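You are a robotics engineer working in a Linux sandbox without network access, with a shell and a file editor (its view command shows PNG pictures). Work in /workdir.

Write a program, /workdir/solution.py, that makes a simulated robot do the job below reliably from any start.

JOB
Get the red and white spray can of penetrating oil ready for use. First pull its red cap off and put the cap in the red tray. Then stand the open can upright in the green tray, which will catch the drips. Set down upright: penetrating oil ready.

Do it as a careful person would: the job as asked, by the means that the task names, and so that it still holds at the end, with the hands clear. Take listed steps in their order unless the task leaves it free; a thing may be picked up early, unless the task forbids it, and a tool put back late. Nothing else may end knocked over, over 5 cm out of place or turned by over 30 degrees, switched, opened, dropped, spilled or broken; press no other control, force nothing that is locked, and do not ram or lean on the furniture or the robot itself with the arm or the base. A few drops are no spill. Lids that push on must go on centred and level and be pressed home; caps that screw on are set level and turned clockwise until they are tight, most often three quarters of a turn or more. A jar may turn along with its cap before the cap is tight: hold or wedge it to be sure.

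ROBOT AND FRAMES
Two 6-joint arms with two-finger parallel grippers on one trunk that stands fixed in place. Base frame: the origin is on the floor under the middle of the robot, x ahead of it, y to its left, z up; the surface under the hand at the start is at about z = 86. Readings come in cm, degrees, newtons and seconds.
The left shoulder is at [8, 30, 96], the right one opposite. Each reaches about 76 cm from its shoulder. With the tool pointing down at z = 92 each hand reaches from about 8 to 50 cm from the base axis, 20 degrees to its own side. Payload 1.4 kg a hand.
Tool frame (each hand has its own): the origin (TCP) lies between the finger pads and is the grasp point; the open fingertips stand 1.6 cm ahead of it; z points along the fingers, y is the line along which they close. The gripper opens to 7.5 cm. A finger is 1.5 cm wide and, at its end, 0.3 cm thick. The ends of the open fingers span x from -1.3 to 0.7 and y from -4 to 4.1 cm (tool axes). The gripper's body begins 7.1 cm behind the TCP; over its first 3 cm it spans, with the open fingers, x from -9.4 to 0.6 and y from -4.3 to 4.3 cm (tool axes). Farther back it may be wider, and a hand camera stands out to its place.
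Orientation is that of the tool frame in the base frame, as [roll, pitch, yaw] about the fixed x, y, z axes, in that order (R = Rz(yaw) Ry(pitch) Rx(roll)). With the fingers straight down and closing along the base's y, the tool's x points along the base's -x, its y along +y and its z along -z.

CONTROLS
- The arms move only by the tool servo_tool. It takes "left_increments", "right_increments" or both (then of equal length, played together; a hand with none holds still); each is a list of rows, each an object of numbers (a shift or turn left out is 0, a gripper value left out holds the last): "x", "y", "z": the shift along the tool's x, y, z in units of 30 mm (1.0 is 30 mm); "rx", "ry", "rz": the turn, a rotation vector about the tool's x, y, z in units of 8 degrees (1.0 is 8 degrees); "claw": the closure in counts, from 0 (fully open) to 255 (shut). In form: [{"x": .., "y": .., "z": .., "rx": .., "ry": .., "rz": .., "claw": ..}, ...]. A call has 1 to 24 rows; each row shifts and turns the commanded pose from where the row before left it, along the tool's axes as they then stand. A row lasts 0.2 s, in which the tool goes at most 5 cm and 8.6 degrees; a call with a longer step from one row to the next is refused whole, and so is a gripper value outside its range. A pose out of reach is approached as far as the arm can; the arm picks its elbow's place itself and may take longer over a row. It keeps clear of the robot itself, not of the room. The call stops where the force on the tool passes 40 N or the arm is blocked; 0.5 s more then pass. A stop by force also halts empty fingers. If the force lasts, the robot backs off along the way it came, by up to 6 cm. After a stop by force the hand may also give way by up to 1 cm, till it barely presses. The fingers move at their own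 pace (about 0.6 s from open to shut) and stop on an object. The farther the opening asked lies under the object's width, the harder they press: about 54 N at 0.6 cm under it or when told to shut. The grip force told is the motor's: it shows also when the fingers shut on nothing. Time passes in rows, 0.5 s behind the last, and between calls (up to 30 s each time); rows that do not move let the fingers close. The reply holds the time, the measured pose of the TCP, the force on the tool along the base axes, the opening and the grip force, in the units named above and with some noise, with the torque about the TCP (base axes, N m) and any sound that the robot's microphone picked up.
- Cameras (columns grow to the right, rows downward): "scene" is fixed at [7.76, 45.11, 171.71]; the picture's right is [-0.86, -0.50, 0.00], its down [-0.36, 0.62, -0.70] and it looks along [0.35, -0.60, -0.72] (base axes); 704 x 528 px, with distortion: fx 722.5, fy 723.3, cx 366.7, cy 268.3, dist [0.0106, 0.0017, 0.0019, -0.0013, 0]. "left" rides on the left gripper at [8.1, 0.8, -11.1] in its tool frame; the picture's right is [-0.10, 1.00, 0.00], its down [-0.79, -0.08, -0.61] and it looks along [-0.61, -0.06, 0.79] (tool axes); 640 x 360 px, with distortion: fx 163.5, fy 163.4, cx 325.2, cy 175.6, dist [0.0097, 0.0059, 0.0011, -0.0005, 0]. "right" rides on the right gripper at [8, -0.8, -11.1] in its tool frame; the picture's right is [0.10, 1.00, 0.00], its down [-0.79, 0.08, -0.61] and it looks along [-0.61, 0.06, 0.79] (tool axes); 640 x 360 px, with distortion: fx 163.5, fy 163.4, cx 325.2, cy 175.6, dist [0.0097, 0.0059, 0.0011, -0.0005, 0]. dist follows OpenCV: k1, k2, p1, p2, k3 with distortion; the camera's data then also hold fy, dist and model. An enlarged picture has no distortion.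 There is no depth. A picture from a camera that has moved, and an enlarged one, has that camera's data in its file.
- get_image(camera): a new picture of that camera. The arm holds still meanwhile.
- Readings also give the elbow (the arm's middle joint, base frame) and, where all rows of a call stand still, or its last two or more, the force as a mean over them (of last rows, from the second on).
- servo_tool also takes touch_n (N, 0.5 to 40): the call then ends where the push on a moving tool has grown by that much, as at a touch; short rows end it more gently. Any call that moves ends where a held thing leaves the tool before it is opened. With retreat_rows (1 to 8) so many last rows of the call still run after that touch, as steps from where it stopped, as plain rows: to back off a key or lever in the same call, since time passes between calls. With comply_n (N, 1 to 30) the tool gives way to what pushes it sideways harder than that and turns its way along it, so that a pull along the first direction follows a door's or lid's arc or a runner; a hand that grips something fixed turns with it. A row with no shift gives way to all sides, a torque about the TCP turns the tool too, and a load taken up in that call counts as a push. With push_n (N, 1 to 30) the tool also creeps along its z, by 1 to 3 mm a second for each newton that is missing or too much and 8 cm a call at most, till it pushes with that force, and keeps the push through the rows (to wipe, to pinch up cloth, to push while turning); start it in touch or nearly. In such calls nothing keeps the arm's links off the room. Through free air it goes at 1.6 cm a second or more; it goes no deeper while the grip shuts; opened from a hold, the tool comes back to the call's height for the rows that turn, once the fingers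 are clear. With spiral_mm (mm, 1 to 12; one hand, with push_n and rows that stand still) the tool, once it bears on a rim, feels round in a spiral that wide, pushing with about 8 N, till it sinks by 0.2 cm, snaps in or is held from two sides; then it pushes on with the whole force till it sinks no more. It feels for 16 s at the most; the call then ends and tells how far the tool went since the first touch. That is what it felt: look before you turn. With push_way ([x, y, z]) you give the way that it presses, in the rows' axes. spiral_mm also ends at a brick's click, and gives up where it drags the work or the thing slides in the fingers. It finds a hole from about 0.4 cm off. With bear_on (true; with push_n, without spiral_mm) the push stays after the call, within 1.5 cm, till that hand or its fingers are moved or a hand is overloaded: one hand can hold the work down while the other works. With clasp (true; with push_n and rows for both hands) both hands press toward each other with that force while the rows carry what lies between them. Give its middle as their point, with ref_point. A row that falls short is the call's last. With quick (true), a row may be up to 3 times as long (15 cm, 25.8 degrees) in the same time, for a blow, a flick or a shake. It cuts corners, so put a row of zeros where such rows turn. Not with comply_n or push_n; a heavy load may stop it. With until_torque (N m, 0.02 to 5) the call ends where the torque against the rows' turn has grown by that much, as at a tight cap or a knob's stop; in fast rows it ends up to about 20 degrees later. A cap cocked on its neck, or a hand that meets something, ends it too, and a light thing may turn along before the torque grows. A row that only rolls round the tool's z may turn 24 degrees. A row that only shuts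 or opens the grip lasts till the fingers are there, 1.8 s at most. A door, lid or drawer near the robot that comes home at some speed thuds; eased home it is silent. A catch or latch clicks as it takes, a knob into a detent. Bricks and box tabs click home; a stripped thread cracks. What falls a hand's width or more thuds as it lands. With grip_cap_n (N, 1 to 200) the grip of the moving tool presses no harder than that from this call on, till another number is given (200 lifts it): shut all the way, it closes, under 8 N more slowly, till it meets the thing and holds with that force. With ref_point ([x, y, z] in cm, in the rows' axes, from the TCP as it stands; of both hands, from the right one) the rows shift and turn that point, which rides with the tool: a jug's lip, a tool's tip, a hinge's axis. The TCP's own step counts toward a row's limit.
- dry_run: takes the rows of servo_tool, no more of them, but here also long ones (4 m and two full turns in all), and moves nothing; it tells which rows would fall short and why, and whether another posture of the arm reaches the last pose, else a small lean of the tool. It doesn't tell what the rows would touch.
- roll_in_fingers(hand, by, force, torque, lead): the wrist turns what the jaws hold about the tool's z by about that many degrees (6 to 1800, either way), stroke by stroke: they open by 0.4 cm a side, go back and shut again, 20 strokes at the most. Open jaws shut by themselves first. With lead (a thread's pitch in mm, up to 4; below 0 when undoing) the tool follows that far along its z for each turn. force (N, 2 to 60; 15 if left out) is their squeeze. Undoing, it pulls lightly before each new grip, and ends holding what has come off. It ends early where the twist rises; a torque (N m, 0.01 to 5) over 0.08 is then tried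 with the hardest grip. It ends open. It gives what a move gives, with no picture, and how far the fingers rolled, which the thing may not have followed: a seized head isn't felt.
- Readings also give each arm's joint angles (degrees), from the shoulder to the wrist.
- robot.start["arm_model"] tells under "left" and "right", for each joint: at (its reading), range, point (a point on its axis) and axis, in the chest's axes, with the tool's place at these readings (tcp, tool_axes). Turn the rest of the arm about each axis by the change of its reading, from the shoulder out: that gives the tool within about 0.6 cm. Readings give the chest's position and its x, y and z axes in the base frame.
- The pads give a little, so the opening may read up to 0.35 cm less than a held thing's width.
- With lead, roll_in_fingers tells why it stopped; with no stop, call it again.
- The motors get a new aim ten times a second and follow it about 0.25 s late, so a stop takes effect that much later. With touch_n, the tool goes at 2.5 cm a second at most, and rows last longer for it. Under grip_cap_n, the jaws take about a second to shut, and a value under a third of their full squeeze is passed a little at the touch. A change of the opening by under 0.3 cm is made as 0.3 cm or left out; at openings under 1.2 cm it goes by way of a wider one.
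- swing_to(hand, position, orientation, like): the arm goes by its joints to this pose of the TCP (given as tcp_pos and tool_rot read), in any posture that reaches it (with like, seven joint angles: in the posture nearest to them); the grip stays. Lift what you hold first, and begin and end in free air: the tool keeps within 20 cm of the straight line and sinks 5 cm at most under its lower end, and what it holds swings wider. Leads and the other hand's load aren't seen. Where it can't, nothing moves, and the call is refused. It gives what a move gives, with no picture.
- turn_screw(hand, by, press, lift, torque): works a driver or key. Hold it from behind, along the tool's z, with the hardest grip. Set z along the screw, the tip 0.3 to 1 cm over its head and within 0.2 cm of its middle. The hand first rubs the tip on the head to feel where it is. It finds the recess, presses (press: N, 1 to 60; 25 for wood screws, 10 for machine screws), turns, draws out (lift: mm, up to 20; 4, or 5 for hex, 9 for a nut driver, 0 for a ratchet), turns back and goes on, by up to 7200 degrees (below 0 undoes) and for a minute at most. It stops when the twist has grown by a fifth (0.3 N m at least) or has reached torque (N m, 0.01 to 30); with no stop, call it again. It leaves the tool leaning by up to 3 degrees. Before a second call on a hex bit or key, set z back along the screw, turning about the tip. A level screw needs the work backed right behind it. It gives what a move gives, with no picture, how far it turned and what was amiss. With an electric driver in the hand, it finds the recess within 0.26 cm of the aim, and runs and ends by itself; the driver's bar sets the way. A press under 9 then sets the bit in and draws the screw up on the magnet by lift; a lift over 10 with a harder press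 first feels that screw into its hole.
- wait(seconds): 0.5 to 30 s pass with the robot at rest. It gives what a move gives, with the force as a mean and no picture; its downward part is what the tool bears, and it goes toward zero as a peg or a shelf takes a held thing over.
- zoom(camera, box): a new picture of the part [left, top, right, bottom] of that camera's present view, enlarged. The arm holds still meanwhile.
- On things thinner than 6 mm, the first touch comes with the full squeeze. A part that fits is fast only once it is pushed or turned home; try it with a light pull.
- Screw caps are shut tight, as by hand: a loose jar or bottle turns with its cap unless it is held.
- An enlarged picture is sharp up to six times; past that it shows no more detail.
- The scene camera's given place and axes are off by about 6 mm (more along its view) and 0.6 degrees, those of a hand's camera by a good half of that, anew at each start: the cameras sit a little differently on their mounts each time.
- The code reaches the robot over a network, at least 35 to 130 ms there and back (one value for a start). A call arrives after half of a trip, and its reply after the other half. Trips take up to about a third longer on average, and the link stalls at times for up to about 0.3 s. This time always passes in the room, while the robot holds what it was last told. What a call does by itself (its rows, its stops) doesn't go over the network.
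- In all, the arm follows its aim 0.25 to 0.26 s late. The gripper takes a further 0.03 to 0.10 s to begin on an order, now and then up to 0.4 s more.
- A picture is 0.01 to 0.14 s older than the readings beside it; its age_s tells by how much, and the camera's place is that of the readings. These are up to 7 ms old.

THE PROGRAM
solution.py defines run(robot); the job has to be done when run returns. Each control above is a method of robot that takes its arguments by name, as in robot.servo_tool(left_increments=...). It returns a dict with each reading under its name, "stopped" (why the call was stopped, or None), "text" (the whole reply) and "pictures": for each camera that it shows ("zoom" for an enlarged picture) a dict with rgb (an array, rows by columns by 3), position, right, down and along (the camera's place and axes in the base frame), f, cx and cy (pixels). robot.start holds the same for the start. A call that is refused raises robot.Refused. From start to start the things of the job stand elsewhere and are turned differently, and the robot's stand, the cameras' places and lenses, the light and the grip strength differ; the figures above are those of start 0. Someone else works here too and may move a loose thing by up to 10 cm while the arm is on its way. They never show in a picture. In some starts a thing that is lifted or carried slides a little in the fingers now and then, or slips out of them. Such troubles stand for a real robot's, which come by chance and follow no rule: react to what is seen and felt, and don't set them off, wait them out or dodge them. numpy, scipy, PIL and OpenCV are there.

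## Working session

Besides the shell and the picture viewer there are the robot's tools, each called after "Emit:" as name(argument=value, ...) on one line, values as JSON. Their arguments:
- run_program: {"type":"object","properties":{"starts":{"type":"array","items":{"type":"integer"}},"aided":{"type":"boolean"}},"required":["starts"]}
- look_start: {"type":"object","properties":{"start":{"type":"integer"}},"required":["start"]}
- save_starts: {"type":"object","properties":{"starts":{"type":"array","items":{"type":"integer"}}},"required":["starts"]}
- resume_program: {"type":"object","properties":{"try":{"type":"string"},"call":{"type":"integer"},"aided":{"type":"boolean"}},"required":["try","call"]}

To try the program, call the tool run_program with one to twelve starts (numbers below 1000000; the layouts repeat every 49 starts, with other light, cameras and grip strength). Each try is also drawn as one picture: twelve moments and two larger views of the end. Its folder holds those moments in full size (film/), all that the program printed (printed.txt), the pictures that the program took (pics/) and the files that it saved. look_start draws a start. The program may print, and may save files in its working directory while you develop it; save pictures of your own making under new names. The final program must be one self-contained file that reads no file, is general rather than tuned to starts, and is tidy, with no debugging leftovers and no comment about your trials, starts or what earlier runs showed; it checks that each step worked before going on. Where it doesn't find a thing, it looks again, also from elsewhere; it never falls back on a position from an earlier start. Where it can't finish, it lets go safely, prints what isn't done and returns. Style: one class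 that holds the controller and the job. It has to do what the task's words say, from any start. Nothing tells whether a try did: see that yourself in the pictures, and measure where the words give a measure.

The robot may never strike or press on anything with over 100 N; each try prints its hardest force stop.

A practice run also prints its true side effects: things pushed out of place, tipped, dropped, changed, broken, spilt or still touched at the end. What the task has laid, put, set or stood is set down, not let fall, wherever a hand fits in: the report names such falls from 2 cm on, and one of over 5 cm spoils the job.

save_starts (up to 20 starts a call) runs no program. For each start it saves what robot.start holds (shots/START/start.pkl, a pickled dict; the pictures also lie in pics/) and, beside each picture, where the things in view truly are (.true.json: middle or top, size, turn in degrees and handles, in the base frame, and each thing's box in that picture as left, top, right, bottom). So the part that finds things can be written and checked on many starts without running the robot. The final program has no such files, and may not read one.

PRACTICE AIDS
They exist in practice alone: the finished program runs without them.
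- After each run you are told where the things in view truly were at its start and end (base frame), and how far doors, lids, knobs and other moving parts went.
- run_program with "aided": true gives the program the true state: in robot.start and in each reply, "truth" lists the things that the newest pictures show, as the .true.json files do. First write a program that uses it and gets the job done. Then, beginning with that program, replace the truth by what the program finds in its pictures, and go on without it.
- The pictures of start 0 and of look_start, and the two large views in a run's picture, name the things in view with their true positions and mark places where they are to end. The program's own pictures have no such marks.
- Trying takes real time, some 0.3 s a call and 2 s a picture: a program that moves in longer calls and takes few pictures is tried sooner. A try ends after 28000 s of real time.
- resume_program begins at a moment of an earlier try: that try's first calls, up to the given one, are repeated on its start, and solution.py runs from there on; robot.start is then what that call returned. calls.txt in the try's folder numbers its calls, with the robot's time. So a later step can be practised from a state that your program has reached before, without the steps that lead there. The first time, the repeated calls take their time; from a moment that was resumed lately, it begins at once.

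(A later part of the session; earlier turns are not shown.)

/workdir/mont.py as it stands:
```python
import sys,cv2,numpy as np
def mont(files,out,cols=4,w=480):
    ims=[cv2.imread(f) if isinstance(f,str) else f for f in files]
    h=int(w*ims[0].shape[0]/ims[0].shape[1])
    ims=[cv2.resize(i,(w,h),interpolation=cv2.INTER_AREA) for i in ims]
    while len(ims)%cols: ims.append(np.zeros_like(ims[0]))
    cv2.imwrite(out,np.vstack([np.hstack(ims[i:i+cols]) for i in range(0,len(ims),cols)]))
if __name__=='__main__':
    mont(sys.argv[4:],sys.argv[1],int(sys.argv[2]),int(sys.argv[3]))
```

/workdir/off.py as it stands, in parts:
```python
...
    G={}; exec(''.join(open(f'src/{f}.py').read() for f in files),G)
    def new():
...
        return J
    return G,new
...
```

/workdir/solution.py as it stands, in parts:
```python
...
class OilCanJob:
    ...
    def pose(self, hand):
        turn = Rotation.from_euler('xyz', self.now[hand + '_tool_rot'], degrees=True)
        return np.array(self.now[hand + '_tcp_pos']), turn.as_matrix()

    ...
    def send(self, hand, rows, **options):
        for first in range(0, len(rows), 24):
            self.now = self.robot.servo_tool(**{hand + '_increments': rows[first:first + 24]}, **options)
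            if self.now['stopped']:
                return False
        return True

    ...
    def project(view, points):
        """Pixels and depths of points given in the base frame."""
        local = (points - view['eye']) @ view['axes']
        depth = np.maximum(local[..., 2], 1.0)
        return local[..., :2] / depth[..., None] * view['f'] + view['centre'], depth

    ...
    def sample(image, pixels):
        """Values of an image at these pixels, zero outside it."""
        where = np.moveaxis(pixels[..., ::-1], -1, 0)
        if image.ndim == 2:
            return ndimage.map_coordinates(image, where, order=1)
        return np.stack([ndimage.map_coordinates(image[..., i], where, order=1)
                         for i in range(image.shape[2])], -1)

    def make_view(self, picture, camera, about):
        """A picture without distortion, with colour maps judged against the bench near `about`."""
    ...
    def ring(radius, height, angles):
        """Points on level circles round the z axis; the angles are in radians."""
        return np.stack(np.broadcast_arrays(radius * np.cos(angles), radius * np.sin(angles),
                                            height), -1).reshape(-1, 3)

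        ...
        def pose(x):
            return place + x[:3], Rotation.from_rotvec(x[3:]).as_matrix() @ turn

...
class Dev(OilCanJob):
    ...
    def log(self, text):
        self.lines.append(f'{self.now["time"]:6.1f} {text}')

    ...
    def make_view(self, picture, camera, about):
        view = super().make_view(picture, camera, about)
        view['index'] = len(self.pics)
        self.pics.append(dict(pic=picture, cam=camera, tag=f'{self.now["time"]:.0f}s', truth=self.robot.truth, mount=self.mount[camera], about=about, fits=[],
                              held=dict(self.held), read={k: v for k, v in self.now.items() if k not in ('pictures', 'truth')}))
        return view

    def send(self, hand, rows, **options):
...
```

```bash
cd /workdir && sed -n '9,11p;30,100p' runs/010_start22/log.txt | cut -c1-200
```

```text
  15.8   #2 scene can [63.82  8.2  86.  ] up [-0.  0.] seen 0.91 score 1.0 err [-0.78 -0.4  -0.  ]
  15.8   #2 scene red [72.15 21.2  86.  ] up [ 0. -0.] seen 0.90 score 0.99 err 
  15.8   #2 scene green [ 58.89 -16.08  86.  ] up [ 0. -0.] seen 0.99 score 1.0 err [-1.11 -0.58 -0.  ]
  28.3 stage 0 error [0.07 0.04 0.11]
  30.4 c23 r [63.65  8.46 95.52] h45 p9 r-0 F[-3. -3.  1.] gap 6.5 g57  
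  30.4   #10 scene can [63.77  8.24 86.  ] up [0. 0.] seen 0.86 score 0.9 err [-0.73 -0.46 -0.  ]
  30.4   #10 scene red [72.15 21.19 86.  ] up [ 0. -0.] seen 0.85 score 0.99 err [-0.45 -0.51  0.  ]
  30.4   #10 scene green [ 57.96 -18.54  86.  ] up [0. 0.] seen 0.13 score 0.14 err [-2.04 -3.04  0.  ]
  30.4 plan 9.0 8.3 pick 45.0 {'score': np.float64(-0.21156259463351856), 'spot': array([58.5,  7. , 86. ]), 'stay': np.False_, 'right': np.float64(93.0), 'left': np.float64(-67.0), 'left pitch': 27}
  32.3 c25 r [63.46  8.34 96.05] h45 p13 r1 e[-0.19 -0.12 -4.17] F[ 1.  1. -4.] gap 6.5 g57  
  33.9 c26 r [63.2   8.22 98.04] h45 p12 r1 e[-0.45 -0.24 -2.18] F[ 2. -0. -5.] gap 6.5 g58  
  35.0 c27 r [63.5   8.4  99.67] h45 p10 r0 e[-0.15 -0.06 -0.55] F[ 1.  1. -6.] gap 6.5 g56  
  35.0   #11 right open can [64.07  8.97 91.47] up [-0.7 -0.6] seen 0.53 score None err [-0.23  0.27  1.67] tilt 1
  35.0 grip right: red 1.00 moved [ 0.39 -0.    0.06]
  38.0 c29 r [ 59.     7.46 103.96] h92 p6 r-4 e[0.21 0.43 3.74] F[-8. -3. -4.] gap 6.5 g57  
  39.1 c30 r [58.99  7.01 99.59] h93 p9 r0 e[ 0.2  -0.02 -0.63] F[ 4.  2. -2.] gap 6.5 g57  
  39.1   #12 right open can [58.91  7.8  91.36] up [ 0.7 -1.1] seen 0.52 score None err [-0.29 -0.    1.46] tilt 2
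  39.1 grip right: red 0.96 moved [0.26 0.   0.03]
  40.6 c32 r [58.99  7.01 96.99] h93 p9 r1 e[ 0.2  -0.02 -0.53] F[12.  5. -1.] gap 6.5 g57  
  41.9 c33 r [58.91  7.05 95.73] h93 p9 r-0 e[ 0.12  0.02 -0.39] F[17.  6. -3.] gap 6.5 g57  
  43.1 c34 r [58.95  7.05 95.56] h93 p9 r-0 e[0.04 0.   0.33] F[-3. -1. -3.] gap 6.5 g56  
  44.3 c35 r [59.02  7.13 95.56] h93 p8 r-1 e[0.07 0.08 0.5 ] F[ 7.  2. -1.] gap 6.5 g57  
  44.3 set down error [0.37 0.17 0.05]
  44.3   #13 right open can [59.12  7.99 87.35] up [-0.4 -1.7] seen 0.52 score None err [-0.38  0.09  1.35] tilt 1
  44.3 grip right: red 0.95 moved [0.23 0.04 0.04]
  46.1 c37 r [59.05  7.21 95.51] h94 p7 r-3 e[ 0.03  0.08 -0.05] F[ 9.  3. -1.] gap 6.5 g57 8 
  47.9 c38 r [58.95  7.31 95.43] h94 p7 r-3 e[-0.07  0.18 -0.08] F[8. 4. 2.] gap 6.5 g57 8 
  51.6 c39 l [ 53.93  20.28 108.63] h-66 p27 r0 e[ 0.04  0.09 -0.08] F[-10.  -1.  -7.] gap 7.49 g0  
  51.6   #14 left can [60.15  6.45 85.55] up [-2.7 -0.9] seen 0.63 score 0.81 err [ 0.75 -1.55 -0.55] tilt 3
  54.1 c41 l [ 56.08  12.92 104.87] h-68 p26 r3 e[-0.28 -0.15  0.67] F[-1.  1.  2.] gap 7.49 g0  
  54.1   #15 left can [60.21  6.97 86.03] up [-3.2 -1. ] seen 0.55 score None err [ 0.81 -1.03 -0.07] tilt 3
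  54.1 stage 7 error [-0.54  0.38 -0.22]
  55.6 c43 l [ 57.56  10.93 102.38] h-67 p26 r4 e[0.04 0.09 0.01] F[-0.  1.  2.] gap 7.49 g0  
  55.6   #16 left can [60.07  7.08 86.19] up [-2.9 -1. ] seen 0.55 score None err [ 0.67 -0.92  0.09] tilt 3
  55.6 stage 4 error [-0.04 -0.07  0.17]
  56.9 c45 l [ 58.11   9.27 101.37] h-67 p27 r3 e[-0.1  -0.02 -0.68] F[-6.  2. -2.] gap 7.49 g0  
  56.9   #17 left can [60.05  7.05 86.23] up [-2.9 -1.1] seen 0.55 score None err [ 0.65 -0.95  0.13] tilt 3
  56.9 stage 2.2 error [0.07 0.06 0.73]
  58.2 c47 l [ 58.77   7.98 102.39] h-67 p27 r3 e[ 0.07 -0.05  0.29] F[-6.  2. -2.] gap 7.49 g0  
  58.2   #18 left can [60.05  7.09 86.24] up [-2.7 -1.1] seen 0.58 score None err [ 0.65 -0.91  0.14] tilt 3
  58.2 stage 0.9 error [-0.1   0.02 -0.28]
  59.5 c49 l [ 58.94   7.31 101.83] h-67 p27 r3 e[-0.16  0.06 -0.29] F[-7.  2. -2.] gap 7.49 g0  
  59.5   #19 left can [60.01  7.12 86.27] up [-2.5 -1. ] seen 0.58 score None err [ 0.61 -0.88  0.17] tilt 3
  59.5 stage 0 error [0.08 0.16 0.33]
  61.8 c51 l [ 59.24   7.36 101.98] h-67 p27 r3 F[-0.  1.  0.] gap 6.53 g34  
  63.6 c52 r [58.97  7.22 95.15] h94 p7 r-4 e[-0.05  0.09 -0.15] F[ 2. -1.  7.] gap 6.5 g57 14 
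  65.3 c53 r [59.    7.28 95.02] h94 p7 r-4 e[-0.02  0.15 -0.13] F[ 1. -2. 10.] gap 6.5 g57 14 
  67.0 c54 l [ 59.29   7.45 102.02] h-66 p28 r2 e[ 0.12  0.12 -1.56] F[-6.  1. -6.] gap 6.5 g32  
  67.0 right at [-0.02  0.17 -0.59] F [-4.1, -1.7, 9.8]
  68.8 c55 r [59.03  7.27 94.89] h94 p7 r-4 e[ 0.01  0.14 -0.08] F[ 4.  2. 12.] gap 6.5 g57 19 
  70.7 c56 r [59.04  7.27 94.81] h94 p7 r-4 e[ 0.02  0.14 -0.08] F[ 4.  1. 14.] gap 6.5 g56 19 
  72.2 c57 l [ 59.24   7.61 102.09] h-66 p30 r3 e[ 0.07  0.28 -1.49] F[ 0.  1. -6.] gap 6.5 g33  
  72.2 right at [ 0.02  0.11 -0.78] F [4.6, 0.8, 16.3]
  74.0 c58 r [59.09  7.24 94.65] h94 p7 r-4 e[ 0.07  0.11 -0.13] F[ 3.  2. 18.] gap 6.5 g57 24 
  75.8 c59 r [59.08  7.19 94.49] h93 p7 r-3 e[ 0.06  0.06 -0.16] F[ 3.  1. 21.] gap 6.5 g57 24 
  77.4 c60 l [ 59.26   7.7  102.13] h-66 p29 r2 e[ 0.09  0.37 -1.45] F[ 3. -0. -4.] gap 6.5 g32  
  77.4 right at [ 0.03  0.03 -1.17] F [2.0, 1.0, 19.6]
  79.2 c61 r [59.04  7.14 94.17] h93 p7 r-3 e[ 0.02  0.01 -0.22] F[ 5.  3. 22.] gap 6.5 g56 28 
  81.0 c62 r [59.11  7.17 94.06] h93 p7 r-3 e[ 0.09  0.04 -0.11] F[ 2.  1. 23.] gap 6.5 g57 28 ['heard: pop']
  82.3 c63 l [ 59.18   6.94 104.73] h-67 p25 r4 e[ 0.01 -0.39  1.15] F[-0.  1. -2.] gap 6.5 g32  
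  82.3 right at [ 0.01  0.01 -1.53] F [3.0, 1.5, 25.3]
  84.1 c64 r [59.11  7.17 93.95] h93 p7 r-3 e[ 0.09  0.04 -0.08] F[ 1.  1. 26.] gap 6.5 g57 28 
  85.9 c65 r [59.11  7.23 93.82] h93 p7 r-2 e[ 0.09  0.1  -0.13] F[ 2.  1. 26.] gap 6.5 g57 28 
  87.3 c66 l [ 59.18   7.2  104.41] h-67 p26 r4 e[ 0.01 -0.13  0.83] F[ 1. -0. -1.] gap 6.5 g32  
  87.3 right at [ 0.08  0.07 -1.93] F [4.0, 2.9, 26.8]
  89.0 c67 r [59.47  7.56 94.34] h94 p9 r-1 e[0.45 0.43 0.71] F[-7. -3. 18.] gap 6.5 g57 1 
  91.2 c68 r [59.81  7.8  94.99] h92 p11 r0 e[0.79 0.67 0.65] F[-5. -2. 12.] gap 6.5 g56 1 
  91.2 SETBACK the cap did not come off
  92.6 c69 l [ 59.44   7.41 104.45] h-66 p27 r4 F[ 1.  1. -0.] gap 7.49 g0  
  94.6 c70 l [ 58.04  10.21 106.37] h-67 p27 r4 e[ 0.01 -0.4  -0.58] F[ 4. -1. -0.] gap 7.49 g0  
  96.0 c71 l [ 55.26  16.65 110.98] h-66 p27 r-0 e[-0.15  0.09  0.03] F[-2. -2. -3.] gap 7.49 g0  
  99.6 c72 l [ 26.29  32.14 104.49] h-1 p43 r-0 e[0.29 0.14 0.49] F[ 1. -2.  2.] gap 7.49 g0  
 100.8 c73 r [59.77  7.48 94.74] h91 p10 r1 e[-0.07 -0.34 -0.27] F[-2. -1. 13.] gap 6.5 g56  
 102.0 c74 r [59.69  7.45 94.69] h91 p10 r1 e[-0.08 -0.03  0.45] F[ 3.  0. 15.] gap 6.5 g57  
```

```bash
cd /workdir && sed -n '101,175p' runs/010_start22/log.txt | grep -vE "stage|^ *[0-9.]+   #[0-9]+ (right|left)" | cut -c1-170; grep -B3 "pop" runs/0{08,09,10}_start*/log.txt | grep -E " l \[" | cut -c1-170
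```

```text
 103.4 c75 r [60.09  7.3  93.18] h88 p13 r3 F[-5. -1. 13.] gap 7.49 g1  
 105.4 c76 r [59.17  5.35 92.62] h88 p15 r7 e[-0.78  1.55 -3.06] F[ 0.  7. 10.] gap 7.49 g0  
 106.4 c77 r [58.9   0.42 90.87] h85 p23 r13 e[-0.79  3.11 -8.81] F[-6.  0.  4.] gap 7.49 g0  ['right hand out of reach, approached as far as the arm can: row 2 (row 2: t
 107.4 c78 r [58.62  0.08 90.72] h85 p24 r12 e[-1.07  2.77 -8.96] F[3. 3. 1.] gap 7.49 g0  ['right hand out of reach, approached as far as the arm can: row 2 (row 2: the 
 108.7 c79 r [58.46 -1.4  90.27] h84 p26 r13 e[-1.23  1.29 -9.41] F[ 8.  2. -2.] gap 7.49 g0  ['right hand out of reach, approached as far as the arm can: row 2 (row 2: t
 112.9 c80 r [ 25.94 -31.82 103.83] h0 p44 r-0 e[-0.06  0.18 -0.17] F[ 1. -1.  0.] gap 7.49 g0  
 112.9   #20 scene can [58.77  7.16 86.  ] up [-0. -0.] seen 0.54 score 0.97 err [-1.03 -1.04 -0.  ]
 112.9   #20 scene red [72.15 21.2  86.  ] up [ 0. -0.] seen 0.87 score 0.99 err 
 112.9   #20 scene green [ 58.94 -23.83  86.  ] up [ 0. -0.] seen 0.86 score 0.97 err [-1.16 -0.53 -0.  ]
 117.9 c82 r [ 57.79  -7.09 100.4 ] h84 p19 r-1 e[ 0.25 -0.74  0.66] F[-9. -0. -2.] gap 7.49 g0  
 117.9   #21 scene red [72.15 21.19 86.  ] up [ 0. -0.] seen 0.86 score 0.99 err [-0.45 -0.51  0.  ]
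 117.9   #21 scene green [ 58.99 -24.04  86.  ] up [-0.  0.] seen 0.54 score 0.63 err [-1.11 -0.74  0.  ]
 120.6 c85 r [58.35  1.29 98.85] h86 p12 r-4 e[-0.2   0.11  0.71] F[-1. -1.  2.] gap 7.49 g0  
 122.3 c87 r [58.77  3.84 95.71] h85 p8 r-3 e[-0.02  0.02 -0.17] F[-2. -1.  1.] gap 7.49 g0  
 123.6 c89 r [58.87  5.26 95.16] h85 p7 r-2 e[-0.1  -0.09 -0.22] F[-5. -4.  1.] gap 7.49 g0  
 124.9 c91 r [59.09  6.65 95.3 ] h85 p6 r-3 e[-0.08  0.16 -0.11] F[-5. -3. -1.] gap 7.49 g0  
 126.2 c93 r [59.31  7.42 95.42] h85 p7 r-3 e[ 0.05 -0.07 -0.02] F[-8. -3.  0.] gap 7.49 g0  
 128.2 c95 r [59.3   7.46 95.43] h85 p7 r-3 F[-7. -3.  1.] gap 6.53 g57  
 128.2   #28 scene can [59.    7.13 86.  ] up [-0. -0.] seen 0.49 score 0.94 err [-1.   -1.07  0.  ]
 128.2   #28 scene red [72.15 21.19 86.  ] up [ 0. -0.] seen 0.87 score 0.99 err [-0.45 -0.51  0.  ]
 128.2   #28 scene green [ 57.05 -24.35  86.  ] up [-0. -0.] seen 0.13 score 0.18 err [-3.05 -1.05  0.  ]
 128.2 plan 9.0 8.3 pick 85.0 {'score': np.float64(-0.08650802884580117), 'spot': array([59.  ,  7.13, 86.  ]), 'stay': np.True_, 'right': np.float64(93.0), 'left': np.fl
 129.7 c97 r [59.33  7.43 95.61] h85 p8 r-2 e[ 0.03 -0.03 -1.32] F[-3. -1. -2.] gap 6.53 g57  
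 130.9 c98 r [59.29  7.46 95.71] h84 p8 r-1 e[-0.01 -0.   -1.22] F[-5. -2. -4.] gap 6.53 g57  
 132.1 c99 r [59.31  7.45 95.79] h84 p8 r-1 e[ 0.01 -0.01 -1.14] F[ 7.  3. -3.] gap 6.53 g57  
 132.1 grip right: red 1.00 moved [ 0.37  0.03 -0.07]
 133.4 c101 r [59.03  7.7  98.19] h93 p7 r-3 e[-0.39  0.3   1.26] F[-12.  -4.  -4.] gap 6.53 g57  
 133.4 grip right: red 1.00 moved [ 0.5   0.09 -0.1 ]
 134.6 c103 r [59.68  6.72 97.84] h93 p6 r-4 e[ 0.25 -0.05  0.34] F[ 0.  1. -2.] gap 6.53 g57  
 135.8 c104 r [59.52  6.73 95.58] h93 p6 r-3 e[ 0.09 -0.04 -0.52] F[ 4.  2. -1.] gap 6.53 g57  
 137.0 c105 r [59.52  6.79 95.56] h93 p6 r-4 e[0.   0.06 0.48] F[ 5.  2. -2.] gap 6.53 g57  
 137.0 set down error [0.13 0.08 0.07]
 137.0 grip right: red 1.00 moved [ 0.07  0.   -0.02]
 138.9 c107 r [59.63  6.81 95.54] h93 p5 r-4 e[ 0.11  0.02 -0.02] F[4. 1. 3.] gap 6.53 g57 8 
 140.6 c108 r [59.5   6.86 95.41] h93 p6 r-4 e[-0.02  0.07 -0.13] F[-0. -1.  5.] gap 6.53 g57 8 
 144.2 c109 l [ 53.59  21.02 108.33] h-66 p27 r3 e[-0.12  0.58 -0.25] F[-6. -1. -3.] gap 7.49 g0  
 147.0 c111 l [ 56.43  11.95 104.82] h-68 p29 r5 e[-0.37 -0.17  0.16] F[-4.  0. -1.] gap 7.49 g0  
 148.5 c113 l [ 58.04  10.12 102.9 ] h-67 p29 r5 e[0.02 0.01 0.08] F[-0.  1.  0.] gap 7.49 g0  
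 149.8 c115 l [ 58.63   8.47 102.27] h-67 p30 r6 e[-0.07  0.02 -0.09] F[-5.  2. -2.] gap 7.49 g0  
 151.2 c117 l [ 59.57   7.31 102.66] h-67 p29 r6 e[0.35 0.   0.31] F[-2.  1. -0.] gap 7.49 g0  
 152.4 c119 l [ 59.34   7.21 102.36] h-67 p30 r6 e[ 0.18 -0.09  0.  ] F[1. 1. 1.] gap 7.49 g0  
 153.7 c121 l [ 59.4    6.56 102.29] h-67 p30 r6 e[-0.15  0.12 -0.04] F[-8.  2. -4.] gap 7.49 g0  
 156.0 c123 l [ 59.48   6.51 102.38] h-67 p30 r6 F[-2.  1. -0.] gap 6.5 g32  
 157.8 c124 r [59.55  6.82 95.31] h93 p5 r-4 e[ 0.03  0.03 -0.03] F[-2. -2. 11.] gap 6.53 g57 14 
 159.6 c125 r [59.52  6.82 95.26] h93 p5 r-4 e[ 0.    0.03 -0.05] F[-9. -3. 11.] gap 6.53 g57 14 
 161.2 c126 l [ 59.26   6.38 103.69] h-67 p30 r6 e[-0.1   0.01 -0.28] F[-7.  2. -2.] gap 6.5 g32  
 161.2 right at [ 0.    0.04 -0.31] F [-8.7, -4.6, 11.8]
 162.9 c127 r [59.55  6.9  95.18] h93 p5 r-4 e[ 0.03  0.11 -0.07] F[-8. -5. 15.] gap 6.53 g57 19 
runs/008_start10/log.txt-  59.1 c43 l [ 44.78   0.23 102.95] h-87 p33 F[2. 0. 2.] gap 6.65 g32  
runs/008_start10/log.txt:  62.1 c44 l [ 44.86   0.3  108.04] h-87 p33 e[ 0.1  -0.07  0.09] F[-6.  1. -3.] gap 6.62 g30  ['heard: pop']
runs/009_start0/log.txt-  63.5 c49 l [ 46.64  -2.81 101.77] h-95 p30 r2 F[0. 1. 0.] gap 6.49 g32  
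runs/009_start0/log.txt:  68.7 c52 l [ 46.52  -2.69 103.11] h-95 p30 r1 e[-0.07  0.2  -0.26] F[-5.  2. -3.] gap 6.49 g32  ['heard: pop']
runs/010_start1/log.txt:  72.8 c55 l [ 45.64  12.1  103.91] h-76 p38 r6 e[0.01 0.11 0.02] F[-2. -0. -3.] gap 6.42 g31  ['heard: pop']
runs/010_start2/log.txt- 102.1 c86 l [ 48.43  12.75 103.16] h-75 p35 r1 F[-5. -0. -0.] gap 6.48 g34  
runs/010_start2/log.txt: 107.3 c89 l [ 48.92  12.74 104.28] h-75 p35 r2 e[ 0.52 -0.03 -0.48] F[-0. -0. -2.] gap 6.47 g33  ['heard: pop']
runs/010_start22/log.txt-  77.4 c60 l [ 59.26   7.7  102.13] h-66 p29 r2 e[ 0.09  0.37 -1.45] F[ 3. -0. -4.] gap 6.5 g32  
runs/010_start4/log.txt:  70.7 c56 l [ 43.34   2.82 103.94] h-83 p35 r-0 e[ 0.32 -0.14  0.3 ] F[ 0. -1. -2.] gap 6.42 g31  ['heard: pop']
runs/010_start5/log.txt- 122.0 c105 l [ 45.18   4.57 101.93] h-83 p39 r-2 F[-2.  2.  0.] gap 6.49 g30  
runs/010_start5/log.txt: 127.1 c108 l [ 45.46   4.5  103.07] h-83 p39 r-1 e[ 0.22  0.02 -0.46] F[-7.  2. -4.] gap 6.49 g29  ['heard: pop']
runs/010_start6/log.txt-  63.7 c51 l [ 40.1    7.12 101.75] h-87 p36 r1 F[-5.  2. -0.] gap 6.5 g31  
runs/010_start6/log.txt:  68.8 c54 l [ 40.22   7.04 102.94] h-87 p37 r1 e[ 0.15 -0.04 -0.41] F[-7.  2. -3.] gap 6.5 g31  ['heard: pop']
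runs/010_start7/log.txt-  68.1 c55 l [ 49.14  -0.78 102.16] h-87 p29 r-3 F[4. 0. 2.] gap 6.48 g34  
runs/010_start7/log.txt:  73.3 c58 l [ 49.3   -0.79 103.67] h-87 p29 r-3 e[ 0.07  0.05 -0.09] F[-7.  2. -4.] gap 6.48 g34  ['heard: pop']
runs/010_start8/log.txt-  50.7 c41 l [ 43.58  -2.7  103.09] h-95 p33 r3 F[0. 0. 2.] gap 6.49 g34  
runs/010_start8/log.txt:  56.2 c44 l [ 43.59  -2.71 104.61] h-95 p33 r3 e[ 0.1  -0.09 -0.08] F[-5.  3. -3.] gap 6.49 g34  ['heard: pop']
```

```bash
cd /workdir && cat exp_base.py | head -60; sed -n '50,64p' runs/010_start22/calls.txt | cut -c1-260
```

```text
import numpy as np, cv2, pickle, warnings
from scipy.spatial.transform import Rotation as Rot
np.set_printoptions(precision=2,suppress=True,linewidth=200)
def ori(head,pitch):
    h,p=np.radians([head,pitch])
    z=np.array([np.cos(h)*np.cos(p),np.sin(h)*np.cos(p),-np.sin(p)]); y=np.array([-np.sin(h),np.cos(h),0])
    return np.c_[np.cross(y,z),y,z]
def proj(c,p):
    d=np.array(p)-c['position']; z=d@c['along']
    return c['cx']+c['f']*(d@c['right'])/z, c['cy']+c['f']*(d@c['down'])/z
class X:
    def __init__(s,robot):
        s.r=robot; s.last=robot.start; s.aim={h:s.pose(h) for h in('left','right')}; s.log=[]; s.rec=[]
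        s.truth={t['name']:t for t in robot.start['truth']} if 'truth' in robot.start else {}
        s.sc=robot.start['pictures']['scene']
    def pose(s,h):
        return np.array(s.last[h+'_tcp_pos']),Rot.from_euler('xyz',s.last[h+'_tool_rot'],degrees=True).as_matrix()
    def rep(s,h,tag):
        p,R=s.pose(h); a,A=s.aim[h]; L=s.last
        ex=[l for l in L['text'].split('\n') if not l.startswith(('time','left_','right_','chest','left joints','right joints'))]
        print(f"{tag} t{L['time']} {h[0]} p{p} e{p-a} r{Rot.from_matrix(A.T@R).as_rotvec(degrees=True).round(1)} F{np.array(L[h+'_contact_force']).round(0)} gap{L[h+'_finger_gap']} g{L[h+'_grasp_force']}",str(ex)[:200] if ex else '')
    def go(s,h,p,R=None,v=12,claw=None,hold=0,tag='',**kw):
        p0,R0=s.aim[h]; p=np.array(p,float); R=R0 if R is None else R
        rv=Rot.from_matrix(R0.T@R).as_rotvec()
        n=max(1,int(np.ceil(max(np.linalg.norm(p-p0)/(v*.2),np.degrees(np.linalg.norm(rv))/7))))
        rows=[]
        for i in range(n):
            Ri=R0@Rot.from_rotvec(rv*i/n).as_matrix()
            d=Ri.T@(p-p0)/n/3; w=np.degrees(rv)/n/8
            rows.append(dict(zip(['x','y','z','rx','ry','rz'],map(float,np.r_[d,w]))))
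        rows+=[{'x':0.0} for _ in range(hold)]
        if claw is not None: rows[0]['claw']=claw
        for i in range(0,len(rows),24):
            s.last=s.r.servo_tool(**{h+'_increments':rows[i:i+24]},**kw)
        s.aim[h]=(p,R); s.rep(h,tag); s.rec.append((tag,h,dict(s.aim),{k:v for k,v in s.last.items() if k not in('pictures','truth')})); pickle.dump(s.rec,open('rec.pkl','wb'))
        if s.last['stopped']: s.aim[h]=s.pose(h)
    def by(s,h,d,**kw): s.go(h,s.aim[h][0]+d,**kw)
    def pic(s,cam,tag,box=None):
        r=s.r.zoom(camera=cam,box=box) if box else s.r.get_image(camera=cam)
        s.truth.update({t['name']:t for t in r.get('truth',[])})
        c=list(r['pictures'].values())[0]
        s.log.append(dict(tag=tag,cam=cam,pic=c,truth=r.get('truth'),read={k:v for k,v in s.last.items() if k not in('pictures','truth')}))
        pickle.dump(s.log,open('log.pkl','wb'))
        return c
    def near(s,p,tag,w=110):
        u,v=proj(s.sc,p); u=int(np.clip(u,w,704-w)); v=int(np.clip(v,w*.75,528-w*.75))
        s.pic('scene',tag,[u-w,int(v-w*.75),u+w,int(v+w*.75)])
    def show(s):
        for n in('penetrating oil can','lid'): print('   ',n,s.truth[n]['centre'],s.truth[n]['tilt'])
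50 59.5 s get_image
51 61.8 s servo_tool
52 63.6 s servo_tool
53 65.3 s servo_tool
54 67.0 s servo_tool
55 68.8 s servo_tool
56 70.7 s servo_tool
57 72.2 s servo_tool
58 74.0 s servo_tool
59 75.8 s servo_tool
60 77.4 s servo_tool
61 79.2 s servo_tool
62 81.0 s servo_tool
63 82.3 s servo_tool
64 84.1 s servo_tool
```

```bash
cd /workdir && cp solution.py /tmp/sol_dev_backup.py && cat src/[0-8]*.py | sed '/^def run(robot):/,$d' > solution.py && cat >> solution.py <<'EOF'
np.set_printoptions(precision=2, suppress=True, linewidth=200)
def run(robot):
    J = OilCanJob(robot); J.log = lambda t: None
    p0, R0 = J.pose('left'); q0, Q0 = J.pose('right')
    def rep(tag):
        L = J.now; p, R = J.pose('left'); q, Q = J.pose('right')
        print(tag, 'L', p - p0, Rotation.from_matrix(R0.T @ R).as_rotvec(degrees=True).round(1), 'F', np.array(L['left_contact_force']).round(0), 'M', np.array(L['left_moment']) @ R,
              '| R', q - q0, 'Fz', L['right_contact_force'][2], 'POP' if 'pop' in L['text'] else '')
        return 'pop' in L['text']
    rep('start')
    for i in range(30):
        p, R = J.pose('left')
        d = np.array([0, 0, 0.4]) @ R / 3
        J.send('left', [dict(x=d[0], y=d[1], z=d[2]), {'x': 0.0}, {'x': 0.0}, {'x': 0.0}])
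        if rep(f'{0.4 * (i + 1):.1f}'):
            break
    J.send('left', [{'x': 0.0}] * 5); rep('after')
EOF
grep -nE " (14|8) $" runs/010_start{1,4,7,22}/log.txt | head -20 | cut -c1-120
```

```text
runs/010_start1/log.txt:50:  46.0 c35 r [46.92 11.68 94.91] h106 p9 r-1 e[-0.07  0.19 -0.05] F[-1. -2.  3.] gap 6.55 g54
runs/010_start1/log.txt:51:  47.8 c36 r [46.91 11.69 94.86] h106 p9 r-1 e[-0.08  0.2  -0.05] F[-2. -1.  4.] gap 6.55 g54
runs/010_start1/log.txt:70:  64.0 c50 r [46.9  11.66 94.73] h107 p8 r-2 e[-0.09  0.17 -0.08] F[ 2.  0. 10.] gap 6.55 g54
runs/010_start1/log.txt:71:  65.8 c51 r [46.9  11.65 94.69] h107 p8 r-2 e[-0.09  0.16 -0.04] F[ 2. -2. 11.] gap 6.55 g54
runs/010_start4/log.txt:51:  44.2 c36 r [43.73  2.54 94.12] h98 p9 r-1 e[ 0.    0.22 -0.01] F[-0. -2.  3.] gap 6.53 g56 
runs/010_start4/log.txt:52:  46.0 c37 r [43.71  2.52 94.07] h99 p9 r-2 e[-0.02  0.2  -0.05] F[ 0. -1.  5.] gap 6.53 g56 
runs/010_start4/log.txt:71:  62.2 c51 r [43.75  2.51 93.97] h98 p9 r-2 e[ 0.02  0.19 -0.08] F[-0. -2. 11.] gap 6.53 g56 
runs/010_start4/log.txt:72:  64.0 c52 r [43.75  2.5  93.92] h99 p9 r-2 e[ 0.02  0.18 -0.05] F[ 2. -1. 12.] gap 6.53 g56 
runs/010_start7/log.txt:56:  51.6 c41 r [49.05 -0.51 94.92] h93 p7 r-4 e[ 0.1   0.05 -0.01] F[-3. -2.  6.] gap 6.53 g59 
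runs/010_start7/log.txt:57:  53.4 c42 r [49.   -0.51 94.91] h93 p7 r-4 e[ 0.05  0.05 -0.01] F[-5. -2.  7.] gap 6.53 g59 
runs/010_start7/log.txt:76:  69.9 c56 r [49.01 -0.51 94.73] h93 p7 r-4 e[ 0.06  0.05 -0.17] F[-7. -4. 11.] gap 6.53 g59 
runs/010_start7/log.txt:77:  71.7 c57 r [49.02 -0.51 94.71] h93 p7 r-4 e[ 0.07  0.05 -0.02] F[-7. -3. 12.] gap 6.53 g60 
runs/010_start22/log.txt:52:  46.1 c37 r [59.05  7.21 95.51] h94 p7 r-3 e[ 0.03  0.08 -0.05] F[ 9.  3. -1.] gap 6.5 g57 
runs/010_start22/log.txt:53:  47.9 c38 r [58.95  7.31 95.43] h94 p7 r-3 e[-0.07  0.18 -0.08] F[8. 4. 2.] gap 6.5 g57 8 
runs/010_start22/log.txt:72:  63.6 c52 r [58.97  7.22 95.15] h94 p7 r-4 e[-0.05  0.09 -0.15] F[ 2. -1.  7.] gap 6.5 g57 
runs/010_start22/log.txt:73:  65.3 c53 r [59.    7.28 95.02] h94 p7 r-4 e[-0.02  0.15 -0.13] F[ 1. -2. 10.] gap 6.5 g57 
runs/010_start22/log.txt:148: 138.9 c107 r [59.63  6.81 95.54] h93 p5 r-4 e[ 0.11  0.02 -0.02] F[4. 1. 3.] gap 6.53 g57 
runs/010_start22/log.txt:149: 140.6 c108 r [59.5   6.86 95.41] h93 p6 r-4 e[-0.02  0.07 -0.13] F[-0. -1.  5.] gap 6.53 g
runs/010_start22/log.txt:171: 157.8 c124 r [59.55  6.82 95.31] h93 p5 r-4 e[ 0.03  0.03 -0.03] F[-2. -2. 11.] gap 6.53 g
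runs/010_start22/log.txt:172: 159.6 c125 r [59.52  6.82 95.26] h93 p5 r-4 e[ 0.    0.03 -0.05] F[-9. -3. 11.] gap 6.53 g
```

Emit:
resume_program(try="010_start22", call=53)

```text
start 22: the program ran to its end; ended at 89 s after 17 calls; force stops 0; side effects: lube is still touched; lube/cap is still touched; picture: runs/011_start22/film.png
truly, at the start (base frame, cm): penetrating oil can middle [64.6, 8.6, 94.1], turned -163.0 degrees; reject tray top [72.6, 21.7, 86.4], turned 47.0 degrees; good tray top [60.0, -15.5, 86.4], turned 72.0 degrees; green pass tray middle [60.0, -15.5, 87.5], turned 72.0 degrees; red reject tray middle [72.6, 21.7, 87.5], turned 47.0 degrees; lid middle [64.6, 8.6, 101.3], turned -163.0 degrees; pliers middle [85.3, -33.2, 86.8], turned -80.0 degrees
truly, at the end (base frame, cm): penetrating oil can middle [59.6, 8.1, 94.2], turned -114.0 degrees; reject tray top [72.6, 21.7, 86.4], turned 47.0 degrees; good tray top [60.0, -15.5, 86.4], turned 72.0 degrees; lid middle [59.4, 7.4, 106.7], turned -113.0 degrees; red reject tray middle [72.6, 21.7, 87.5], turned 47.0 degrees; green pass tray middle [60.0, -15.5, 87.5], turned 72.0 degrees; socket screw middle [83.5, 2.9, 86.5], turned -102.0 degrees; scorched ring middle [86.0, 11.0, 86.3], turned -90.0 degrees; socket screw middle [88.7, 0.4, 86.5], turned -66.0 degrees; scorched ring middle [91.0, 9.8, 86.3], turned -90.0 degrees; hex key middle [86.0, -10.0, 86.2], turned -82.0 degrees; socket screw middle [92.2, 4.8, 86.5], turned -21.0 degrees; socket screw middle [94.7, -0.3, 86.5], turned -123.0 degrees; spanner middle [92.0, -14.0, 86.4], turned -94.0 degrees; measuring cup middle [101.0, 13.0, 90.3], turned -90.0 degrees
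start L [0. 0. 0.] [0. 0. 0.] F [0. 1. 1.] M [ 0.17  0.02 -0.16] | R [0. 0. 0.] Fz 8.9 
0.4 L [-0.01  0.    0.01] [ 0.   0.  -0.1] F [-5.  2. -2.] M [ 0.01 -0.05  0.08] | R [0.   0.   0.01] Fz 9.4 
0.8 L [-0.01  0.01  0.02] [0.1 0.3 0. ] F [-7.  2. -5.] M [ 0.05 -0.19  0.09] | R [-0.04  0.05 -0.07] Fz 10.5 
1.2 L [0.01 0.03 0.03] [0.2 0.6 0.1] F [-7.  2. -5.] M [-0.08 -0.18  0.23] | R [ 0.    0.03 -0.08] Fz 12.1 
1.6 L [0.02 0.04 0.05] [0.4 1.1 0.3] F [-8.  1. -7.] M [-0.12 -0.2   0.36] | R [ 0.02  0.02 -0.04] Fz 12.8 
2.0 L [0.06 0.08 0.06] [0.4 1.5 0.2] F [-7.  2. -7.] M [-0.19 -0.2   0.45] | R [ 0.04  0.02 -0.04] Fz 12.5 
2.4 L [0.08 0.12 0.08] [0.3 2.1 0.2] F [-8.  2. -7.] M [-0.08 -0.2   0.46] | R [ 0.05  0.02 -0.04] Fz 11.9 
2.8 L [0.12 0.18 0.11] [0.4 2.5 0.2] F [-8.  1. -9.] M [-0.21 -0.26  0.51] | R [ 0.07  0.03 -0.04] Fz 12.3 
3.2 L [0.14 0.22 0.12] [0.3 3.  0.1] F [ -7.   1. -10.] M [-0.22 -0.28  0.58] | R [ 0.06  0.03 -0.05] Fz 12.2 
3.6 L [0.18 0.26 0.15] [0.5 3.4 0.1] F [ -8.   1. -11.] M [-0.3  -0.29  0.64] | R [ 0.08  0.03 -0.06] Fz 11.5 
4.0 L [0.19 0.31 0.17] [ 0.3  3.9 -0. ] F [ -8.   1. -11.] M [-0.18 -0.24  0.65] | R [ 0.08  0.03 -0.06] Fz 12.2 
4.4 L [0.21 0.35 0.18] [ 0.4  4.4 -0.1] F [ -9.   1. -12.] M [-0.28 -0.27  0.74] | R [ 0.09  0.05 -0.06] Fz 12.2 
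4.8 L [0.24 0.39 0.19] [ 0.5  4.8 -0.2] F [ -8.   1. -12.] M [-0.35 -0.32  0.74] | R [ 0.11  0.05 -0.06] Fz 11.4 
5.2 L [0.24 0.44 0.22] [ 0.5  5.3 -0.2] F [ -5.  -0. -12.] M [-0.23 -0.26  0.78] | R [ 0.11  0.06 -0.07] Fz 12.9 
5.6 L [0.25 0.48 0.23] [ 0.6  5.8 -0.4] F [ -8.   1. -13.] M [-0.35 -0.25  0.78] | R [ 0.11  0.06 -0.07] Fz 12.5 
6.0 L [0.24 0.52 0.25] [ 0.7  6.2 -0.7] F [ -9.   0. -14.] M [-0.3  -0.3   0.75] | R [ 0.12  0.05 -0.08] Fz 12.4 
6.4 L [ 0.2  -0.05  5.33] [-0.   0.8  0.2] F [ 5. -1.  1.] M [-0.1   0.04  0.1 ] | R [ 0.15  0.05 -0.1 ] Fz 11.6 POP
after L [ 0.2  -0.04  5.33] [-0.   0.8  0.2] F [ 4. -1.  1.] M [-0.14  0.02  0.11] | R [ 0.15  0.05 -0.1 ] Fz 11.8
```

Emit:
resume_program(try="010_start4", call=52)

```text
start 4: the program ran to its end; ended at 75 s after 8 calls; force stops 0; side effects: lube is still touched; lube/cap is still touched; picture: runs/012_start4/film.png
truly, at the start (base frame, cm): penetrating oil can middle [43.1, 2.8, 94.1], turned 140.0 degrees; reject tray top [53.7, 26.6, 86.4], turned 162.0 degrees; good tray top [45.9, -21.7, 86.4], turned 171.0 degrees; red reject tray middle [53.7, 26.6, 87.5], turned 162.0 degrees; green pass tray middle [45.9, -21.7, 87.5], turned 171.0 degrees; scorched ring middle [61.0, 16.0, 86.3], turned -90.0 degrees; socket screw middle [58.5, 7.9, 86.5], turned -102.0 degrees; pliers middle [60.3, -28.2, 86.8], turned -80.0 degrees; spring clip middle [61.5, 49.6, 86.6], turned -85.0 degrees; lid middle [43.1, 2.8, 101.3], turned 140.0 degrees; scorched ring middle [66.0, 14.8, 86.3], turned -90.0 degrees; spring clip middle [63.2, 49.8, 86.6], turned 88.0 degrees; spring clip middle [65.0, 50.0, 86.6], turned -92.0 degrees; spring clip middle [61.4, 54.5, 86.6], turned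 91.0 degrees; yellow clip tray middle [65.0, 52.0, 87.5], turned -90.0 degrees; socket screw middle [67.2, 9.8, 86.5], turned -21.0 degrees
truly, at the end (base frame, cm): penetrating oil can middle [43.2, 2.9, 94.2], turned 174.0 degrees; reject tray top [53.7, 26.6, 86.4], turned 162.0 degrees; good tray top [45.9, -21.7, 86.4], turned 171.0 degrees; lid middle [43.0, 2.5, 102.4], turned 174.0 degrees; socket screw middle [58.5, 7.9, 86.5], turned -102.0 degrees; hex key middle [61.0, -5.0, 86.2], turned -82.0 degrees; socket screw middle [63.7, 5.4, 86.5], turned -66.0 degrees; scorched ring middle [61.0, 16.0, 86.3], turned -90.0 degrees; green pass tray middle [45.9, -21.7, 87.5], turned 171.0 degrees; socket screw middle [67.2, 9.8, 86.5], turned -21.0 degrees; scorched ring middle [66.0, 14.8, 86.3], turned -90.0 degrees; spanner middle [67.0, -9.0, 86.4], turned -94.0 degrees; red reject tray middle [53.7, 26.6, 87.5], turned 162.0 degrees; socket screw middle [69.7, 4.7, 86.5], turned -123.0 degrees; flat screwdriver middle [74.0, -10.0, 87.5], turned -87.0 degrees; pliers middle [60.3, -28.2, 86.8], turned -80.0 degrees
truly, parts that move: parts scale tare button slides from 0 (shut) to 2 (open) mm: -0 at the start, -0 to -0 on the way, -0 at the end
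start L [0. 0. 0.] [0. 0. 0.] F [-3.  1. -0.] M [ 0.04 -0.03  0.05] | R [0. 0. 0.] Fz 12.0 
0.4 L [-0.01  0.01  0.02] [ 0.1  0.2 -0. ] F [-5.  2. -4.] M [-0.01 -0.18  0.1 ] | R [-0.03  0.03  0.  ] Fz 13.4 
0.8 L [0.   0.03 0.03] [ 0.2  0.6 -0.1] F [-5.  2. -4.] M [-0.06 -0.2   0.12] | R [-0.02  0.02 -0.01] Fz 13.1 
1.2 L [-0.02  0.06  0.06] [ 0.   1.  -0.1] F [-6.  2. -5.] M [-0.02 -0.24  0.12] | R [-0.03  0.03 -0.01] Fz 13.7 
1.6 L [-0.02  0.07  0.08] [ 0.2  1.5 -0.2] F [-5.  1. -6.] M [-0.06 -0.2   0.2 ] | R [-0.03  0.02 -0.01] Fz 13.3 
2.0 L [0.01 0.12 0.1 ] [ 0.3  2.1 -0.3] F [-6.  1. -6.] M [-0.06 -0.24  0.15] | R [-0.03  0.03 -0.01] Fz 14.2 
2.4 L [0.03 0.14 0.12] [ 0.3  2.5 -0.4] F [-5.  2. -8.] M [-0.02 -0.22  0.22] | R [-0.03  0.03 -0.01] Fz 13.7 
2.8 L [0.11 0.02 1.07] [ 0.   2.1 -0.7] F [-0.  0. -3.] M [-0.05  0.07  0.03] | R [-0.01  0.03 -0.01] Fz 13.3 POP
after L [0.11 0.02 1.1 ] [ 0.1  2.1 -0.8] F [-0.  0. -3.] M [-0.02  0.07  0.05] | R [ 0.    0.03 -0.01] Fz 13.4
```

Emit:
resume_program(try="010_start7", call=57)

```text
start 7: the program ran to its end; ended at 76 s after 3 calls; force stops 0; side effects: lube is still touched; lube/cap is still touched; picture: runs/013_start7/film.png
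truly, at the start (base frame, cm): penetrating oil can middle [59.7, -12.2, 94.1], turned -57.0 degrees; reject tray top [50.7, 12.8, 86.4], turned -106.0 degrees; good tray top [51.3, -28.1, 86.4], turned 135.0 degrees; green pass tray middle [51.3, -28.1, 87.5], turned 135.0 degrees; red reject tray middle [50.7, 12.8, 87.5], turned -106.0 degrees; lid middle [59.7, -12.2, 101.3], turned -57.0 degrees; pliers middle [70.3, -38.2, 86.8], turned -80.0 degrees; hex key middle [71.0, -15.0, 86.2], turned -82.0 degrees; yellow clip tray middle [75.0, 42.0, 87.5], turned -90.0 degrees; insulating tape middle [72.0, -51.0, 86.9], turned -90.0 degrees; spanner middle [77.0, -19.0, 86.4], turned -94.0 degrees; scorched ring middle [71.0, 6.0, 86.3], turned -90.0 degrees; socket screw middle [68.5, -2.1, 86.5], turned -102.0 degrees; steel setting disc middle [80.0, -40.0, 86.5], turned -90.0 degrees; socket screw middle [73.7, -4.6, 86.5], turned -66.0 degrees; scorched ring middle [76.0, 4.8, 86.3], turned -90.0 degrees
truly, at the end (base frame, cm): penetrating oil can middle [49.2, -0.8, 94.2], turned 6.0 degrees; reject tray top [50.7, 12.8, 86.4], turned -106.0 degrees; good tray top [51.3, -28.1, 86.4], turned 135.0 degrees; lid middle [49.3, -1.1, 101.9], turned 6.0 degrees; red reject tray middle [50.7, 12.8, 87.5], turned -106.0 degrees; socket screw middle [68.5, -2.1, 86.5], turned -102.0 degrees; scorched ring middle [71.0, 6.0, 86.3], turned -90.0 degrees; socket screw middle [73.7, -4.6, 86.5], turned -66.0 degrees; hex key middle [71.0, -15.0, 86.2], turned -82.0 degrees; green pass tray middle [51.3, -28.1, 87.5], turned 135.0 degrees; scorched ring middle [76.0, 4.8, 86.3], turned -90.0 degrees; socket screw middle [77.2, -0.2, 86.5], turned -21.0 degrees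; socket screw middle [79.7, -5.3, 86.5], turned -123.0 degrees; spanner middle [77.0, -19.0, 86.4], turned -94.0 degrees; measuring cup middle [86.0, 8.0, 90.3], turned -90.0 degrees; flat screwdriver middle [84.0, -20.0, 87.5], turned -87.0 degrees
start L [0. 0. 0.] [0. 0. 0.] F [3. 1. 3.] M [0.02 0.08 0.04] | R [0. 0. 0.] Fz 13.7 
0.4 L [0.01 0.01 0.01] [-0.1 -0.  -0. ] F [-3.  1. -2.] M [ 0.04 -0.04  0.17] | R [0.   0.   0.01] Fz 12.2 
0.8 L [ 0.1  -0.03  0.44] [ 0.  -0.1  0. ] F [-4.  1. -2.] M [ 0.03 -0.04  0.07] | R [ 0.   -0.01  0.01] Fz 13.7 POP
after L [ 0.11 -0.03  0.44] [ 0.  -0.1  0. ] F [-3.  2. -2.] M [ 0.06 -0.07  0.08] | R [ 0.   -0.01  0.01] Fz 13.2
```

```bash
cd /workdir && cp /tmp/sol_dev_backup.py solution.py && cat off.py && grep -m1 "out of reach" runs/010_start22/log.txt | cut -c90-400; cat > t_stripe.py <<'EOF'
from off import *
from mont import mont
G,new=load(); ims=[]
for s in (1,2,3,4,5,6,7,8):
    L=pickle.load(open(f'runs/010_start{s}/log.pkl','rb'))
    es=[e for e in L if e['cam']=='right' and e['fits'] and e['fits'][0][0]=='can']
    for e in (es[2],):
        J=new(); J.mount['right']=e['mount']; v=J.make_view(e['pic'],'right',e['about']); t=e['fits'][0][1]
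        eye=(v['eye']-t['place'])@t['turn']; a=np.arctan2(eye[1],eye[0])+np.linspace(-1.2,1.2,160); h=np.arange(18,-0.5,-0.05)
        P=J.ring(3.25,h[:,None],a); px=J.project(v,t['place']+P@t['turn'].T)[0]
        im=np.uint8(J.sample(v['rgb'],px).reshape(len(h),len(a),3)).copy()
        for z in (1.5,5.7,13): cv2.line(im,(0,int((18-z)/.05)),(15,int((18-z)/.05)),(0,255,255),1)
        ims.append(im)
cv2.imwrite('v/a.png',np.hstack(ims)[...,::-1])
EOF
python t_stripe.py
```

```text
import numpy as np,cv2,pickle,json
from scipy.spatial.transform import Rotation as Rot
np.set_printoptions(precision=2,suppress=True,linewidth=200)
def load(files=('00_head','10_motion','20_vision','25_calib','30_plan')):
    G={}; exec(''.join(open(f'src/{f}.py').read() for f in files),G)
    def new():
        J=G['OilCanJob'](type('R',(),{'start':{h+k:v for h in('left','right') for k,v in(('_tool_rot',[180,0,180]),('_tcp_pos',[0,0,0]))}})); J.mount={c:np.zeros(3) for c in('scene','left','right')}
        J.bench_tint={c:np.array([.21,.13,4.9]) for c in J.mount}; J.log=J.note=lambda *a:None
        return J
    return G,new
def draw(J,view,items,scale=1,crop=None):
    im=(255*(view['rgb'][...,::-1]/255.)**.8).astype('u1'); im=cv2.resize(im,None,fx=scale,fy=scale,interpolation=cv2.INTER_CUBIC); U=[]
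    for kind,f in items:
        if f is None: continue
        pts,found,n,clear=J.edge_points(view,kind,f['place'],f['turn'],.4)
        uv=J.project(view,f['place']+pts@f['turn'].T)[0]; U.append(uv)
        for a,b,c in zip(uv,found,clear):
            cv2.circle(im,tuple(((a+.5)*scale-.5).round().astype(int)),1,(0,255,255),-1)
            if c>.3: cv2.circle(im,tuple(((b+.5)*scale-.5).round().astype(int)),1,(255,0,0),-1)
    if crop and U:
        m=(np.vstack(U).min(0)+np.vstack(U).max(0))/2*scale; im=cv2.getRectSubPix(im,crop,(float(m[0]),float(m[1])))
    return im
 g0  ['right hand out of reach, approached as far as the arm can: row 2 (row 2: the arm is stretched; short by 1.2 cm and 1.0 degrees)']
```

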